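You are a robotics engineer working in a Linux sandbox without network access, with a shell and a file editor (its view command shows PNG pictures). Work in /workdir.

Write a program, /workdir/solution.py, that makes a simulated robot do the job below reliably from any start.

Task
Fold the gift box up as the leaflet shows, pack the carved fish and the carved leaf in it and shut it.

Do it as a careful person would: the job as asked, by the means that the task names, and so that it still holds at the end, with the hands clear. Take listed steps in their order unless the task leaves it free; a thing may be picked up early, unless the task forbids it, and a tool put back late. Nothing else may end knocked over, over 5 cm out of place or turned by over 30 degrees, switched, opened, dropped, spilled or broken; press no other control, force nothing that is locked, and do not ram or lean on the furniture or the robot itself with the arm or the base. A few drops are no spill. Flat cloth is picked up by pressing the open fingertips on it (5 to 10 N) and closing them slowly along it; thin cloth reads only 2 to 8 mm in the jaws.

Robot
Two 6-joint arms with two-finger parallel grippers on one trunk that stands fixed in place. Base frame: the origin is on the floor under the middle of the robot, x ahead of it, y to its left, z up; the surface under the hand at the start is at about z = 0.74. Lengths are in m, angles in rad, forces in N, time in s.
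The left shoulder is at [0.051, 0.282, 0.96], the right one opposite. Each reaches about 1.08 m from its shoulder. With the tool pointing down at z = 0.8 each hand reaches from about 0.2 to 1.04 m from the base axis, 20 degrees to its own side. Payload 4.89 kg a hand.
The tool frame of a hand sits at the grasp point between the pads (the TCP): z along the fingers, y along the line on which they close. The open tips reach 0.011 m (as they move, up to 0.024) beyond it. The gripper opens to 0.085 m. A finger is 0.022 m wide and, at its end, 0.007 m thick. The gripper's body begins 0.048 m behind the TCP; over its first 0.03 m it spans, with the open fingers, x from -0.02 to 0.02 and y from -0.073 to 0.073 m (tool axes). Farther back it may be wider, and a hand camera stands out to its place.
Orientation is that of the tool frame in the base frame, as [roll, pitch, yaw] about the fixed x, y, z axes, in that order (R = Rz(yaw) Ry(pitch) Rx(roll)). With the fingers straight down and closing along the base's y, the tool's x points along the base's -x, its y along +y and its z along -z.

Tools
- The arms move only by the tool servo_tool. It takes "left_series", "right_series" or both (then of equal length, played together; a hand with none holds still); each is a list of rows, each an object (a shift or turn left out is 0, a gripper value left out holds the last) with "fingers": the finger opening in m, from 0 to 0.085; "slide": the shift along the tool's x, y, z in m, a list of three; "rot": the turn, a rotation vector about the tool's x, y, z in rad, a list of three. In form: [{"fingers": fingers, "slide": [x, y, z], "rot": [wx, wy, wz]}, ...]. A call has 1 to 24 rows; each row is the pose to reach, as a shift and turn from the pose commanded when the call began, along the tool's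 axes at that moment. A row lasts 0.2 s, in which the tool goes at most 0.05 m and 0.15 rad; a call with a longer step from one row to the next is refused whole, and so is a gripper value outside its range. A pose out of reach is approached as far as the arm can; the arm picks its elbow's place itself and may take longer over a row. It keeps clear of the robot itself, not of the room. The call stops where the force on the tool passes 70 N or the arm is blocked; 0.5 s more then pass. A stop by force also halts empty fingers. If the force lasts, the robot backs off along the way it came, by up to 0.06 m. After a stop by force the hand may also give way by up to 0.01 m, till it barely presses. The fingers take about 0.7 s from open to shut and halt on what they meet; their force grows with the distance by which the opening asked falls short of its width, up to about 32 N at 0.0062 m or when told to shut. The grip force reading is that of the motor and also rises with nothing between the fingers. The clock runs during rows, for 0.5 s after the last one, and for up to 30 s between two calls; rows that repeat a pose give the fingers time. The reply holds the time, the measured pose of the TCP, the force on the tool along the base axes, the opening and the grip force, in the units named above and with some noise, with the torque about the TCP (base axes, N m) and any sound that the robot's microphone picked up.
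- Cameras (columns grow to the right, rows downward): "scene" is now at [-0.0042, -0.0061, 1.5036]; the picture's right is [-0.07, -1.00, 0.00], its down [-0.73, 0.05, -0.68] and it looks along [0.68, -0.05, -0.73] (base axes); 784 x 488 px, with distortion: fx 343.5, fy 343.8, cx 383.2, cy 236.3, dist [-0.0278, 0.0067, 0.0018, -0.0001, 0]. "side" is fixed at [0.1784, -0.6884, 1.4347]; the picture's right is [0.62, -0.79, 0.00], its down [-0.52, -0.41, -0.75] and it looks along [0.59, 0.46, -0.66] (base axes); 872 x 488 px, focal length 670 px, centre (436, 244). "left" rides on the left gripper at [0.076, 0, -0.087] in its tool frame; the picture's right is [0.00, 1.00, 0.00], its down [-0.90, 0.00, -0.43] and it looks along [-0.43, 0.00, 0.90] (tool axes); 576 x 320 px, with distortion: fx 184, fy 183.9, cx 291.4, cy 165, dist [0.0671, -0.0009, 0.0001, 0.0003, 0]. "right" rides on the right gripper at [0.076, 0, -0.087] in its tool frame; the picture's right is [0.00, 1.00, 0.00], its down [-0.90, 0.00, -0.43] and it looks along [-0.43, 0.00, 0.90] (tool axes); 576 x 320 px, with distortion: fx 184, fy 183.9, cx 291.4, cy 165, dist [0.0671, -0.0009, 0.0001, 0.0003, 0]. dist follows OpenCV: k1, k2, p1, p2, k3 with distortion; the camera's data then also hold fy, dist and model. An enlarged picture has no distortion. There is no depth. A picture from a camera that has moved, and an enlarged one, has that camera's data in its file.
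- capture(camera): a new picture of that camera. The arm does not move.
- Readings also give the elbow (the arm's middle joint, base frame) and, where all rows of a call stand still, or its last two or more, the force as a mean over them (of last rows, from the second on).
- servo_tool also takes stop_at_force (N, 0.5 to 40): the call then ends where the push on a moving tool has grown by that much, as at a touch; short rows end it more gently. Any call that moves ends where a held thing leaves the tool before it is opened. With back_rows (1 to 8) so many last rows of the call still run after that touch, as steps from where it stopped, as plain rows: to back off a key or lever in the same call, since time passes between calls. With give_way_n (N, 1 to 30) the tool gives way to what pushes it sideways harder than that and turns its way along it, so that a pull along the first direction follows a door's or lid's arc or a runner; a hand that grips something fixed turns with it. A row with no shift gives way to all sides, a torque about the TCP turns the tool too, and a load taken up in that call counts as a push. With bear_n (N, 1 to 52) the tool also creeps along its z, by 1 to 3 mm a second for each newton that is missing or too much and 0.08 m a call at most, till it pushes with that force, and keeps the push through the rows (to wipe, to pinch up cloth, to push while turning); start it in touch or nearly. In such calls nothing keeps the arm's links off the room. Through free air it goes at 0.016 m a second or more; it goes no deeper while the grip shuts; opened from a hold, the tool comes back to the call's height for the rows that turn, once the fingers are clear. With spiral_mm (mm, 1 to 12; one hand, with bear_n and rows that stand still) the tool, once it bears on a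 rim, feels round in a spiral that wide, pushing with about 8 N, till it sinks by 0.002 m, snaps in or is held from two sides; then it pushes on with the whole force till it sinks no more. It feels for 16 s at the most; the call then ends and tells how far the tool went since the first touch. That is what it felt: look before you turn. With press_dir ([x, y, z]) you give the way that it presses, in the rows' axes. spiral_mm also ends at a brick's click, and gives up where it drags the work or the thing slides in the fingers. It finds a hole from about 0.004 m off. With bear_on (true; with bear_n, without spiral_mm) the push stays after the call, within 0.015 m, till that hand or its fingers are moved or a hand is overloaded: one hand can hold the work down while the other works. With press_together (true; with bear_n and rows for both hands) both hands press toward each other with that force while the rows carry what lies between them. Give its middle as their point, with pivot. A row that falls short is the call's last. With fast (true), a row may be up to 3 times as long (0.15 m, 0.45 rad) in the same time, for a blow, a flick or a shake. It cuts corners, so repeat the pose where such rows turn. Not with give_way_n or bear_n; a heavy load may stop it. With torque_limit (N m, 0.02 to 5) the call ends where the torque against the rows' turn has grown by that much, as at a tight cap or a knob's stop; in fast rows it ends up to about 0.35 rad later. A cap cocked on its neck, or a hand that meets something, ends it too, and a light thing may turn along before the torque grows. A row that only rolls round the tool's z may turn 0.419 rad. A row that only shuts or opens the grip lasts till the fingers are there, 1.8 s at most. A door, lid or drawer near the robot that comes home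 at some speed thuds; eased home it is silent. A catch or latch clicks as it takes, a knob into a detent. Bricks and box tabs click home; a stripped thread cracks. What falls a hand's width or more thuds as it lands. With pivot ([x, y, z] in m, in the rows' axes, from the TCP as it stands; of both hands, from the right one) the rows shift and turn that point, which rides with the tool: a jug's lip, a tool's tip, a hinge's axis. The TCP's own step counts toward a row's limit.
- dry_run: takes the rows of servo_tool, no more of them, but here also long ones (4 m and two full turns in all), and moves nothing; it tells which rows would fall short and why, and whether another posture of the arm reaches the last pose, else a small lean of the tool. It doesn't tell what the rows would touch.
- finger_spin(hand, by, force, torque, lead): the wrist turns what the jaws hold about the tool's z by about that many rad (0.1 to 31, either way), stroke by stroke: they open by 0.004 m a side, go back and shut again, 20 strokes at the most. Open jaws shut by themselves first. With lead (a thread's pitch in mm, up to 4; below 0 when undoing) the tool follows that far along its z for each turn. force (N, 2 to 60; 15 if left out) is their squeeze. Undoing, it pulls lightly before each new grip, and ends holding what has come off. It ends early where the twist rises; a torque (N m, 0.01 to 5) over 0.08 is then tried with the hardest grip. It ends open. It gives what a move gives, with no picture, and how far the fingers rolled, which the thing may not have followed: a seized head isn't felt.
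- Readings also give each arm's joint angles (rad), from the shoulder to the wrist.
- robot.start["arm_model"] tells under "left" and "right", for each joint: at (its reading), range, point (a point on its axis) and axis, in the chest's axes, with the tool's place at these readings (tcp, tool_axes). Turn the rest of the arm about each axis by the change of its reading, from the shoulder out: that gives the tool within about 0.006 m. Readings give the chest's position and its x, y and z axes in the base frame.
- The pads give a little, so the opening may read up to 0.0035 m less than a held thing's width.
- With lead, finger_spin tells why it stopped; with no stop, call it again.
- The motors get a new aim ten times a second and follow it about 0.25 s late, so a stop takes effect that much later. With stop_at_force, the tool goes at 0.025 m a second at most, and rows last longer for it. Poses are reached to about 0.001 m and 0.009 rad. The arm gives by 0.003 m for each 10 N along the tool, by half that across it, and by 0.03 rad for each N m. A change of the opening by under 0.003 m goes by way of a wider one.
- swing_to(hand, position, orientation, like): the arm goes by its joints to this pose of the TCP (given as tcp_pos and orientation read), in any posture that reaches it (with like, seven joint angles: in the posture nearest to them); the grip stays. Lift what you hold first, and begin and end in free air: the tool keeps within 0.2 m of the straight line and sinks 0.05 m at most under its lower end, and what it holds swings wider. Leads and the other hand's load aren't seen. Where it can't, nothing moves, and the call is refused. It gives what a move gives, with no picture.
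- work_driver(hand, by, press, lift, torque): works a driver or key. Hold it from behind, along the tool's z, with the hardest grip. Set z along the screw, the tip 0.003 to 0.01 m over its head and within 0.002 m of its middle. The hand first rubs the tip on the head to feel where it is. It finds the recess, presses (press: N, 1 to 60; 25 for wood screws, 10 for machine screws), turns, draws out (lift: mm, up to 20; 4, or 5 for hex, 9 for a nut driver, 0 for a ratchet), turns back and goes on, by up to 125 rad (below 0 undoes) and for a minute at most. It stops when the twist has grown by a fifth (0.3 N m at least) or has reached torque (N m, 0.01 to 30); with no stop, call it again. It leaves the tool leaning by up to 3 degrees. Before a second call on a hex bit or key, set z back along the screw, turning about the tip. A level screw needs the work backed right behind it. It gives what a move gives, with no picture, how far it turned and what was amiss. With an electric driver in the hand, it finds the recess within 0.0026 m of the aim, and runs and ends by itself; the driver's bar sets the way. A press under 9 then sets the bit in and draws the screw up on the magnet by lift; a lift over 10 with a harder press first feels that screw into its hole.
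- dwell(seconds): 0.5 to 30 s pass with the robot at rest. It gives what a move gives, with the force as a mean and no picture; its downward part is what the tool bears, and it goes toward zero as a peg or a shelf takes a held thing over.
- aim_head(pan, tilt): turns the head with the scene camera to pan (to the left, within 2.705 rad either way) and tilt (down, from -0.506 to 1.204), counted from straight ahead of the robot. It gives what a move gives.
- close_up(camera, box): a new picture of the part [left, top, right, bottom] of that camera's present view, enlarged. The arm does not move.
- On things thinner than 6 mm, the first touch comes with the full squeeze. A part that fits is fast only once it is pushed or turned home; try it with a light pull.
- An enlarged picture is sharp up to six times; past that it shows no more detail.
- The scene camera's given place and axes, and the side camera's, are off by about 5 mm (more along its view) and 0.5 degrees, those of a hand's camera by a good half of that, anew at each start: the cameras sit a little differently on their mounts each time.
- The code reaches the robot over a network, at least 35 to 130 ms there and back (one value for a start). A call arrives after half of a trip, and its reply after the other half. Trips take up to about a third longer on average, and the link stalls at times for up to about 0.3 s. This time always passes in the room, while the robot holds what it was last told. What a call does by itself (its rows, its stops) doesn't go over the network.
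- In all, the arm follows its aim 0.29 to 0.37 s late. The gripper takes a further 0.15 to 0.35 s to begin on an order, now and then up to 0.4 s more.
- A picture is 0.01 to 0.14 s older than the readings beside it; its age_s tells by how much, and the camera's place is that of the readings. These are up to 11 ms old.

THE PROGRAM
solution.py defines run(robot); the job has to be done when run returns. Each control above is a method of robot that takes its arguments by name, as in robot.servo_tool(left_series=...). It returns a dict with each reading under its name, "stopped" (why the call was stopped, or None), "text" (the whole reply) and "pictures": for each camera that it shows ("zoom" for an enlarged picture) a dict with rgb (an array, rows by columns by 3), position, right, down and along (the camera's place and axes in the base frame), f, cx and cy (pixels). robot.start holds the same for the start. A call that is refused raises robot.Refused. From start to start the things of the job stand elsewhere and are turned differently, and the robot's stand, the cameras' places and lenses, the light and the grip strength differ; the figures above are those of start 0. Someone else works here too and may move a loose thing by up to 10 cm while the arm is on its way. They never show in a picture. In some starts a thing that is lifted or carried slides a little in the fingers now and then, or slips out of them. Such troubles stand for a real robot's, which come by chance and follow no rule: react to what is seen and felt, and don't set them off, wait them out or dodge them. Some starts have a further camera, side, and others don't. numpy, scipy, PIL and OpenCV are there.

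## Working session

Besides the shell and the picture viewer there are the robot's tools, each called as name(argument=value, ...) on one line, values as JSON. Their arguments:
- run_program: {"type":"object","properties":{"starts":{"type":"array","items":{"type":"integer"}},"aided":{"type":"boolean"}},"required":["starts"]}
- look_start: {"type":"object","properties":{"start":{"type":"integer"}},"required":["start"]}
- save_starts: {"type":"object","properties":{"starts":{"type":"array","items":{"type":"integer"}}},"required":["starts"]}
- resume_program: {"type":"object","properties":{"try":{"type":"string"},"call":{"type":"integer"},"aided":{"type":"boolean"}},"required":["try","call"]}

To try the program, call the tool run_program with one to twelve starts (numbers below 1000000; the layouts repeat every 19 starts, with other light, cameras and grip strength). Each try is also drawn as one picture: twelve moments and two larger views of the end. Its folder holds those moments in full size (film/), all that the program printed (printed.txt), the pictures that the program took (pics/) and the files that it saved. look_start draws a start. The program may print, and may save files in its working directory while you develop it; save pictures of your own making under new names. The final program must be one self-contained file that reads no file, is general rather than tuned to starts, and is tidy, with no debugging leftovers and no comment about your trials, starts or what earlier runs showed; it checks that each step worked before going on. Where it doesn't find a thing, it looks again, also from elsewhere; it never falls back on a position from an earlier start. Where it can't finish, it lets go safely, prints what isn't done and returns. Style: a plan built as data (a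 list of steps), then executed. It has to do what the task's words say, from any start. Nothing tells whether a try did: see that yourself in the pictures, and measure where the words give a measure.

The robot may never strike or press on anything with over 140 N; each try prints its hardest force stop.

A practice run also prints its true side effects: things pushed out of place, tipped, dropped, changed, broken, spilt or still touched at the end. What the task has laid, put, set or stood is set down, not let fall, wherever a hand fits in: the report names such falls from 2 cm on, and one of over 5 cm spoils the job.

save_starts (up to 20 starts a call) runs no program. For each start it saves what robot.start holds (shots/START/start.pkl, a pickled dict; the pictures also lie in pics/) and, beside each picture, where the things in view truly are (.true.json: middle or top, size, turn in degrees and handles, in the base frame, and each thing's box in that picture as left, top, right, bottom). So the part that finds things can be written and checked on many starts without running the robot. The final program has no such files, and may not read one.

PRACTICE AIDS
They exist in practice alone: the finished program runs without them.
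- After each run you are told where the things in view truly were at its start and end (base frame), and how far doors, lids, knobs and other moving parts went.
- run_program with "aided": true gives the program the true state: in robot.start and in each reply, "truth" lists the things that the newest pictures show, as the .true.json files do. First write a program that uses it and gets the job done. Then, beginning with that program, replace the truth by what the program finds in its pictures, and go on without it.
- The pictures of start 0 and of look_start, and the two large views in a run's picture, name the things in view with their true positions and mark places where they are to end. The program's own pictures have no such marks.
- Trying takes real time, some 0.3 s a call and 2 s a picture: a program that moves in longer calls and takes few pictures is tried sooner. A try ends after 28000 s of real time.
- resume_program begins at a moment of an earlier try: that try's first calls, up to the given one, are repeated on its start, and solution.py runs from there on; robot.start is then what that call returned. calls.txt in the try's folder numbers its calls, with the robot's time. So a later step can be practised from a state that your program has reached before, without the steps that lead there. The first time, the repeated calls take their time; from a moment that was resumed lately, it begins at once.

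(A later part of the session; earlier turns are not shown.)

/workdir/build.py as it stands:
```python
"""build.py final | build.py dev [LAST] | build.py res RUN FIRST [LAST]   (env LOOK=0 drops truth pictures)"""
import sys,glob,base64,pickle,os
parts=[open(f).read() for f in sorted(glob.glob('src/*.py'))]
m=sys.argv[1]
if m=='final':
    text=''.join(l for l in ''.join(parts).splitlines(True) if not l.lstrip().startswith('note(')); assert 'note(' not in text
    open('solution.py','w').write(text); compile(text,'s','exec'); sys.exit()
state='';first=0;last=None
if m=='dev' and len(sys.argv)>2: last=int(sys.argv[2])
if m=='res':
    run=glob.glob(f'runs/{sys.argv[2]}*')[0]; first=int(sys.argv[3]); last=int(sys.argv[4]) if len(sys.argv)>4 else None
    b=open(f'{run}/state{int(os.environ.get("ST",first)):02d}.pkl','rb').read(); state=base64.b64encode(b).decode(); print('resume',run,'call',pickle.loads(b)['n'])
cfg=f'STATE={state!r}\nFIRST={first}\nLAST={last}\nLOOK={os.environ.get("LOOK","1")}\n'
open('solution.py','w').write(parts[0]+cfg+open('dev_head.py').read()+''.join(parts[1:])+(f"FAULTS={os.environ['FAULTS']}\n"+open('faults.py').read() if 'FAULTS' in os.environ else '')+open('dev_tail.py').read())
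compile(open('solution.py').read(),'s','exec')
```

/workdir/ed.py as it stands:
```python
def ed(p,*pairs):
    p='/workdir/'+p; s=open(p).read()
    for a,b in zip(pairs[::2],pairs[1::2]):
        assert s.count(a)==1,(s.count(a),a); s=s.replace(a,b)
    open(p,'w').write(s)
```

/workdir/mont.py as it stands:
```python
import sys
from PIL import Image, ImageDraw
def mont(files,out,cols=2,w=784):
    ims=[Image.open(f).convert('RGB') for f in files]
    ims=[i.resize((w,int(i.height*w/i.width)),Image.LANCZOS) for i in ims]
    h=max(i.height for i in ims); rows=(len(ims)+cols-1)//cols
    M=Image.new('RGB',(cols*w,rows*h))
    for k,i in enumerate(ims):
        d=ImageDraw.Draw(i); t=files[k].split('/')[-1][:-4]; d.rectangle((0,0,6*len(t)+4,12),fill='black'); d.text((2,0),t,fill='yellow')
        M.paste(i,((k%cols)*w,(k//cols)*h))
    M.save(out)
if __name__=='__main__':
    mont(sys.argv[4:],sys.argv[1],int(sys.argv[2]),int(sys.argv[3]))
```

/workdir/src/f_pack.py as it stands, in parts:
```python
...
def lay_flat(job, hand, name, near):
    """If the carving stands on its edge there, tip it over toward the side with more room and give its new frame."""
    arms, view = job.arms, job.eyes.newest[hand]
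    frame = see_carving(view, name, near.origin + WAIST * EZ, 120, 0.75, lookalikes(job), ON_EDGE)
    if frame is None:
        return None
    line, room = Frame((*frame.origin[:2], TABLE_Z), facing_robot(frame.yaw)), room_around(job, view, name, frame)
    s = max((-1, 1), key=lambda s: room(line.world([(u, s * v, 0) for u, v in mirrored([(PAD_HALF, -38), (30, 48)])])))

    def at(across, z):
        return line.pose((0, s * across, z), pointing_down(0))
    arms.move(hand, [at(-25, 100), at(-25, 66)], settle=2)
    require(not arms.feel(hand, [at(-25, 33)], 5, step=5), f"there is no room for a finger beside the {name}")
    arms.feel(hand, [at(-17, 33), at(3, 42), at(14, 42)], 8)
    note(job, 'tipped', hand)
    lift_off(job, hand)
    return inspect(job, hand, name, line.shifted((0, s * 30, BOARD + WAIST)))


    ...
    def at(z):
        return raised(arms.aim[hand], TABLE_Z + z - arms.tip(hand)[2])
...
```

```bash
cd /workdir && ls runs | tail -8; cut -c1-220 runs/055_start2029/log.txt
```

```text
051_start2023
051_start2024
051_start2028
051_start2029
051_start2030
051_start2031
051_start2032
055_start2029
resync left
[159 322s] locate 750 750 [ 0.  -0.1] d[ 0.  -0.1] -0.0: fish[-207.   49.   22.] leaf[-269.  158.   18.] box[-0.2  1.7  1. ] 0.1/0 RW44
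     see fish 0.54 [648.9 -95.  759. ] -96 
     see fish 0.50 [ 606.1 -150.2  759. ] 126 
     see fish 0.47 [626.5 -61.8 769. ] 2 edge
     see fish 0.59 [610.5 -89.8 759. ] -114 
     see fish 0.70 [669.3  95.8 759. ] 2 
     see fish 0.49 [847.3 -82.2 759. ] -24 
     see fish 0.50 [ 611.3 -101.8  769. ] 96 edge
     see fish 0.54 [ 626.5 -169.4  759. ] -152 
     see fish 0.65 [ 813.3 -229.4  759. ] 168 
     see fish 0.47 [ 575.7 -146.6  769. ] 90 edge
     see fish 0.72 [666.2  95.6 759. ] -176 
     see fish 0.50 [779.8 -62.  759. ] 170 
     see fish 0.87 [667.8  87.6 769. ] 4 edge
[175 361s] tipped: l tip[-194.7   48.7   46.9] F[0.7 1.5 0. ] g0.2 fish[-202.   49.   23.] leaf[-269.  158.   18.] box[-0.2  1.8  1. ] 0.1/0 BW35 FLAP57 LW44
     see fish 0.52 [616.7 -98.3 759. ] -78 
     see fish 0.83 [668.7  82.  759. ] -178 
     see fish 0.66 [669.9  82.  759. ] -174 
[182 370s] packed? [-224.    -2.4   19. ] [-179.2  107.8   19. ]: fish[-202.   49.   23.] leaf[-269.  158.   18.] box[-0.2  1.8  1. ] 0.1/0 BW35 FLAP57 LW44
[182 370s] room [63, 64, 44, 54, 34, 30]: fish[-202.   49.   23.] leaf[-269.  158.   18.] box[-0.2  1.8  1. ] 0.1/0 BW35 FLAP57 LW44
   >> 185 ["stopped in row 8 (left hand): the force on the tool changed by as much as was asked; the commanded pose now lies on the row's line, as far along as the tool got"]
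[187 380s] gripped Grip(along=8, width=41, play=8): l tip[-201.6   42.9    8.8] F[ 0.2 -0.1 -0.1] g19.1 fish[-202.   49.   22.] leaf[-269.  158.   18.] box[-0.2  1.8  1. ] 0.1/0 BW35 FLAP57 LW44
FAILED pack the fish StepFailed('the fish is not in the jaws') pick(job, hand, name, frame, grip)
[189 383s] failed: l tip[-215.3   21.7   97.1] F[-0.5  0.5 -0.4] g52.9 r tip[ 302.3 -146.6  249.1] F[-0.3  0.2  0.3] g85.4 fish[-202.   49.   22.] leaf[-269.  158.   18.] box[-0.2  1.8  1. ] 0.1/0 BW35 FLAP57 LW44
Could not pack the fish: the fish is not in the jaws.
[197 393s] locate 755 755 [0. 0.] d[0. 0.] -0.0: fish[-202.   49.   22.] leaf[-269.  158.   18.] box[-0.2  1.8  1. ] 0.1/0 RW44
     see fish 0.53 [649.  -94.6 759. ] -96 
     see fish 0.54 [626.6 -67.  759. ] -2 
     see fish 0.46 [623.4 -61.4 769. ] 4 edge
     see fish 0.56 [ 601.4 -142.6  759. ] 80 
     see fish 0.58 [ 624.2 -178.6  759. ] 164 
     see fish 0.63 [620.2 -76.2 769. ] 170 edge
     see fish 0.53 [606.6 -73.4 759. ] 48 
     see fish 0.75 [674.2  90.6 759. ] -172 
     see fish 0.52 [770.2 -60.2 759. ] 178 
     see fish 0.54 [636.2 -99.  769. ] 102 edge
     see fish 0.69 [669.8  90.  759. ] -172 
     see fish 0.53 [663.4 -44.8 759. ] -4 
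     see fish 0.89 [669.   83.6 769. ] 8 edge
[213 428s] tipped: l tip[-217.4   49.1   41.7] F[ 0.4  0.5 -0.4] g0.0 fish[-216.   47.   17.] leaf[-269.  158.   18.] box[-0.2  1.8  1. ] 0.1/0 BW35 FLAP57 LW44
     see fish 0.93 [664.8  97.3 759. ] -174 
[216 432s] packed? [-239.4   -7.5   19. ] [-194.6  102.7   19. ]: fish[-216.   47.   17.] leaf[-269.  158.   18.] box[-0.2  1.8  1. ] 0.1/0 BW35 FLAP57 LW44
[216 432s] room [61, 62, 42, 60, 39, 28]: fish[-216.   47.   17.] leaf[-269.  158.   18.] box[-0.2  1.8  1. ] 0.1/0 BW35 FLAP57 LW44
   >> 219 ["stopped in row 7 (left hand): the force on the tool changed by as much as was asked; the commanded pose now lies on the row's line, as far along as the tool got"]
[221 442s] gripped Grip(along=8, width=41, play=8): l tip[-216.1   38.3   11.2] F[-0.4 -0.1  1.8] g43.1 fish[-216.   47.   17.] leaf[-269.  158.   18.] box[-0.2  1.8  1. ] 0.1/0 BW35 FLAP57 LW44
[223 446s] locate 725 725 [-0.2 -0.2] d[-0.2 -0.2] 0.0: fish[42.  6. 76.] leaf[-269.  158.   18.] box[-0.2  1.8  1. ] 0.1/0 BW35 RW44
     see fish 0.73 [ 621.3 -159.3  816.8] 150 
[224 446s] carried [-3.3 -2.4  0. ]: l tip[36.7 -1.8 69.8] F[-0.1  0.6 -0.7] g43.1 fish[42.  6. 76.] leaf[-269.  159.   18.] box[-0.  2.  1.] 0.1/0 BW35 RW44
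   >> 227 ["stopped in row 4 (left hand): the force on the tool changed by as much as was asked; the commanded pose now lies on the row's line, as far along as the tool got"]
[227 452s] down: l tip[34.1 -2.8 12.1] F[-0.3 -1.1 -0.8] g42.8 fish[39.  5. 17.] leaf[-269.  159.   18.] box[-0.  2.  1.] 0.1/0 BW35 RW44
     see fish 0.92 [ 621.3 -157.2  753. ] 148 
[231 457s] packed? [  4. -44.  13.] [81.7 59.1 13. ]: fish[39.  5. 12.] leaf[-269.  159.   18.] box[-0.  2.  1.] 0.1/0 BW35 FLAP57 RW44
[231 457s] == 13 pack the fish (177): fish[39.  5. 12.] leaf[-269.  159.   18.] box[-0.  2.  1.] 0.1/0 BW35 FLAP57 RW44
[233 462s] locate 760 760 [0.1 0.3] d[0.1 0.3] 0.0: fish[39.  5. 12.] leaf[-269.  159.   18.] box[-0.  2.  1.] 0.1/0 RW44
     see leaf 0.72 [780.6 153.1 759. ] -106 
     see leaf 0.93 [776.6 149.1 759. ] -112 
[236 467s] packed? [-319.7  127.8   19. ] [-217.9  182.    19. ]: fish[39.  5. 12.] leaf[-269.  158.   18.] box[-0.1  1.8  1. ] 0.1/0 BW35 FLAP57 LW44
[236 467s] room [54, 55, 35, 75, 74]: fish[39.  5. 12.] leaf[-269.  158.   18.] box[-0.1  1.8  1. ] 0.1/0 BW35 FLAP57 LW44
   >> 239 ["stopped in row 9 (left hand): the force on the tool changed by as much as was asked; the commanded pose now lies on the row's line, as far along as the tool got"]
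[241 477s] gripped Grip(along=8, width=50, play=8): l tip[-261.4  156.1   10.6] F[-0.2 -0.2  0.1] g49.8 fish[39.  5. 12.] leaf[-269.  159.   18.] box[-0.1  1.8  1. ] 0.1/0 BW35 FLAP57 LW44
[243 482s] locate 735 735 [-0.1 -0.2] d[-0.1 -0.2] 0.0: fish[39.  5. 12.] leaf[-32.   7.  75.] box[-0.1  1.8  1. ] 0.1/0 BW35 LW44
     see leaf 0.71 [625.  -87.8 814.1] 150 
[244 482s] carried [-5.8 -2.5  0. ]: l tip[-36.   -0.6  67.1] F[-0.2 -0.  -0.7] g49.8 fish[39.  5. 12.] leaf[-32.   7.  75.] box[-0.  2.  1.] 0.1/0 BW35 LW44
   >> 247 ["stopped in row 9 (left hand): the force on the tool changed by as much as was asked; the commanded pose now lies on the row's line, as far along as the tool got"]
[247 489s] down: l tip[-43.2  -1.1   4.5] F[0.8 0.2 0.1] g49.8 fish[39.  5. 13.] leaf[-39.   6.  12.] box[-0.  2.  1.] 0.1/0 BW35 LW44
     see leaf 0.93 [623.8 -79.2 753. ] 152 
[251 494s] packed? [-72.  -42.5  13. ] [-11.9  54.8  13. ]: fish[38.  5. 12.] leaf[-40.   7.  12.] box[-1.  2.  1.] 0.1/0 BW35 FLAP57 LW44 RW44
[251 494s] == 14 pack the leaf (217): fish[38.  5. 12.] leaf[-40.   7.  12.] box[-1.  2.  1.] 0.1/0 BW35 FLAP57 LW44 RW44
The box is folded, packed and shut.
[251 494s] end: fish[38.  5. 12.] leaf[-40.   7.  12.] box[-1.  2.  1.] 0.1/0 BW35 FLAP57 LW44 RW44
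```

```bash
cd /workdir && ls runs/055_start2029/pics | grep png | tr '\n' ' '; ls runs/055_start2029
```

```text
194_scene.png 195_zoom.png 196_zoom.png 198_left.png 200_left.png 203_left.png 205_left.png 207_left.png 209_left.png 216_left.png 218_left.png 220_left.png 229_zoom.png 230_scene.png 236_zoom.png 237_zoom.png 239_left.png 241_left.png 244_left.png 246_left.png 248_left.png 250_left.png 257_left.png 264_zoom.png 265_left.png 273_left.png 275_zoom.png 276_zoom.png 278_left.png 286_zoom.png 287_left.png 294_left.png 295_zoom.png 296_scene.png calls.txt
film
film.png
log.txt
pics
printed.txt
s190_scene_failed.png
s252_scene_end.png
solution.py
state14.pkl
state15.pkl
state63.pkl
```

```bash
cd /workdir && P=runs/055_start2029/pics; python3 mont.py pics/m_edge.png 2 700 $P/196_zoom.png $P/209_left.png $P/216_left.png $P/220_left.png $P/250_left.png $P/257_left.png
```

```text
(no output)
```

View /workdir/pics/m_edge.png

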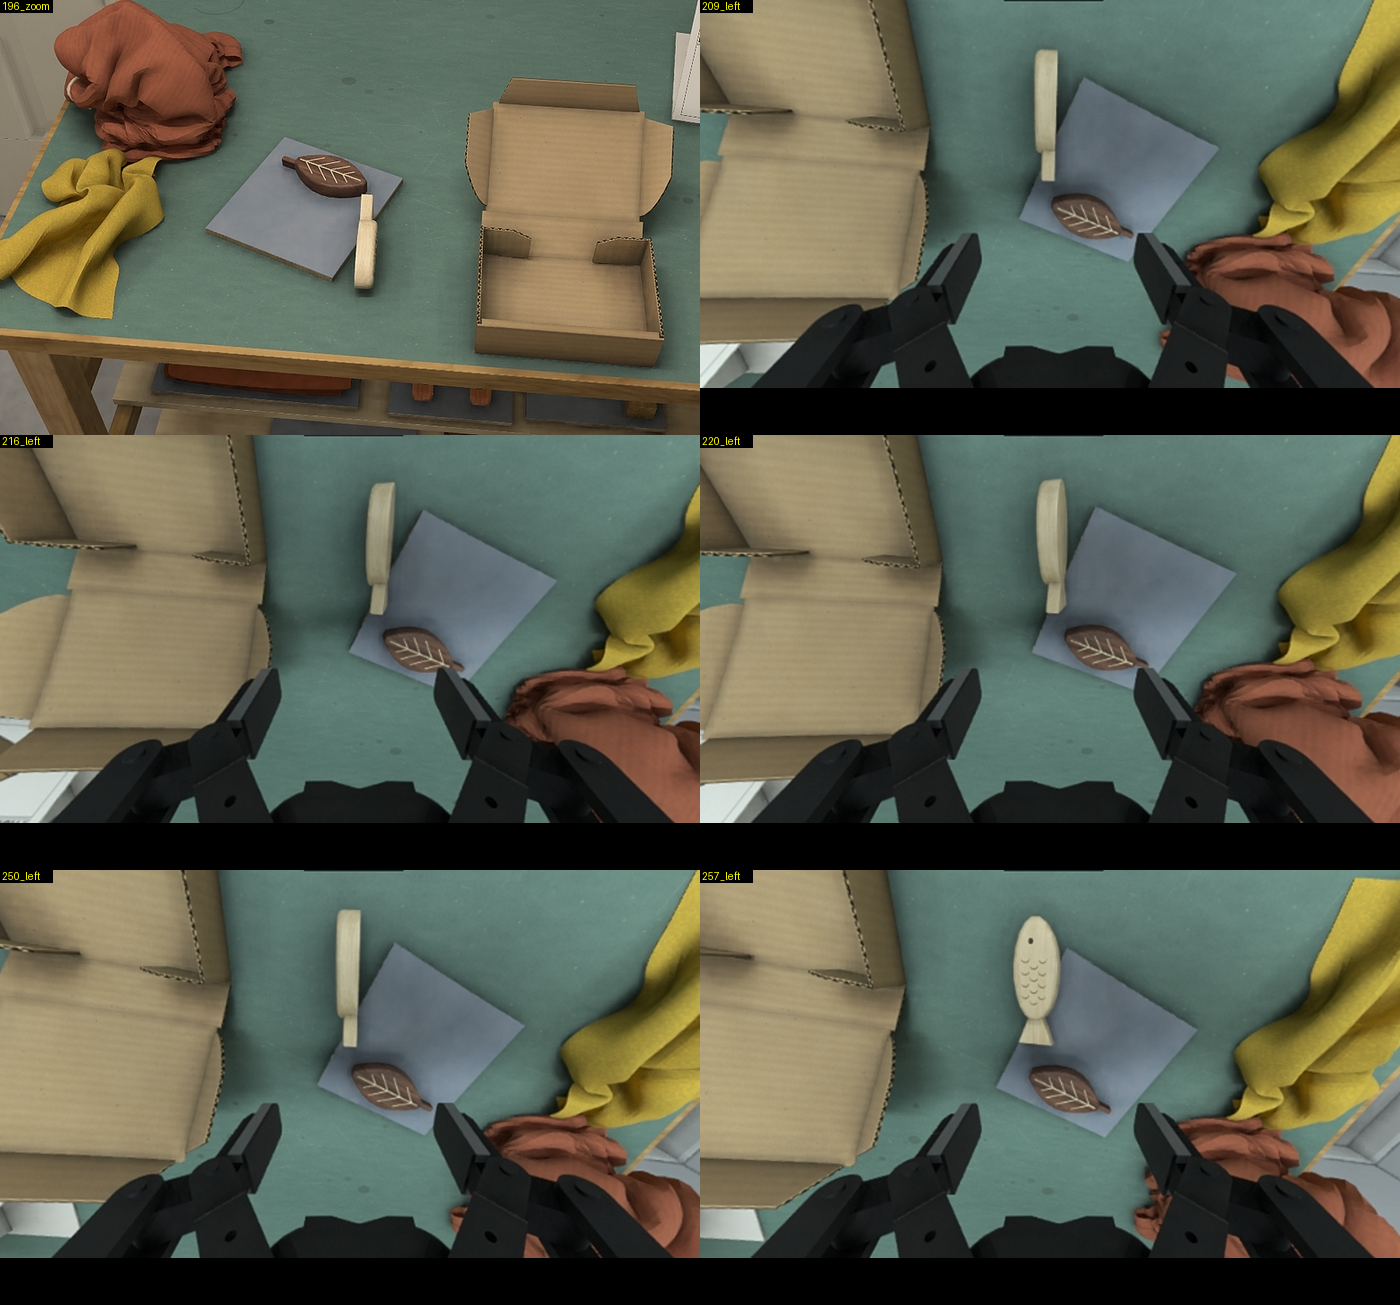

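```bash
cd /workdir && python3 - <<'E'
from ed import ed
ed('src/f_pack.py','[at(-25, 33)], 5','[at(-25, 31)], 5','[at(-17, 33), at(3, 42), at(14, 42)]','[at(-17, 31), at(3, 40), at(16, 39)]')
E
python3 build.py dev && echo ok
```

```text
ok
```

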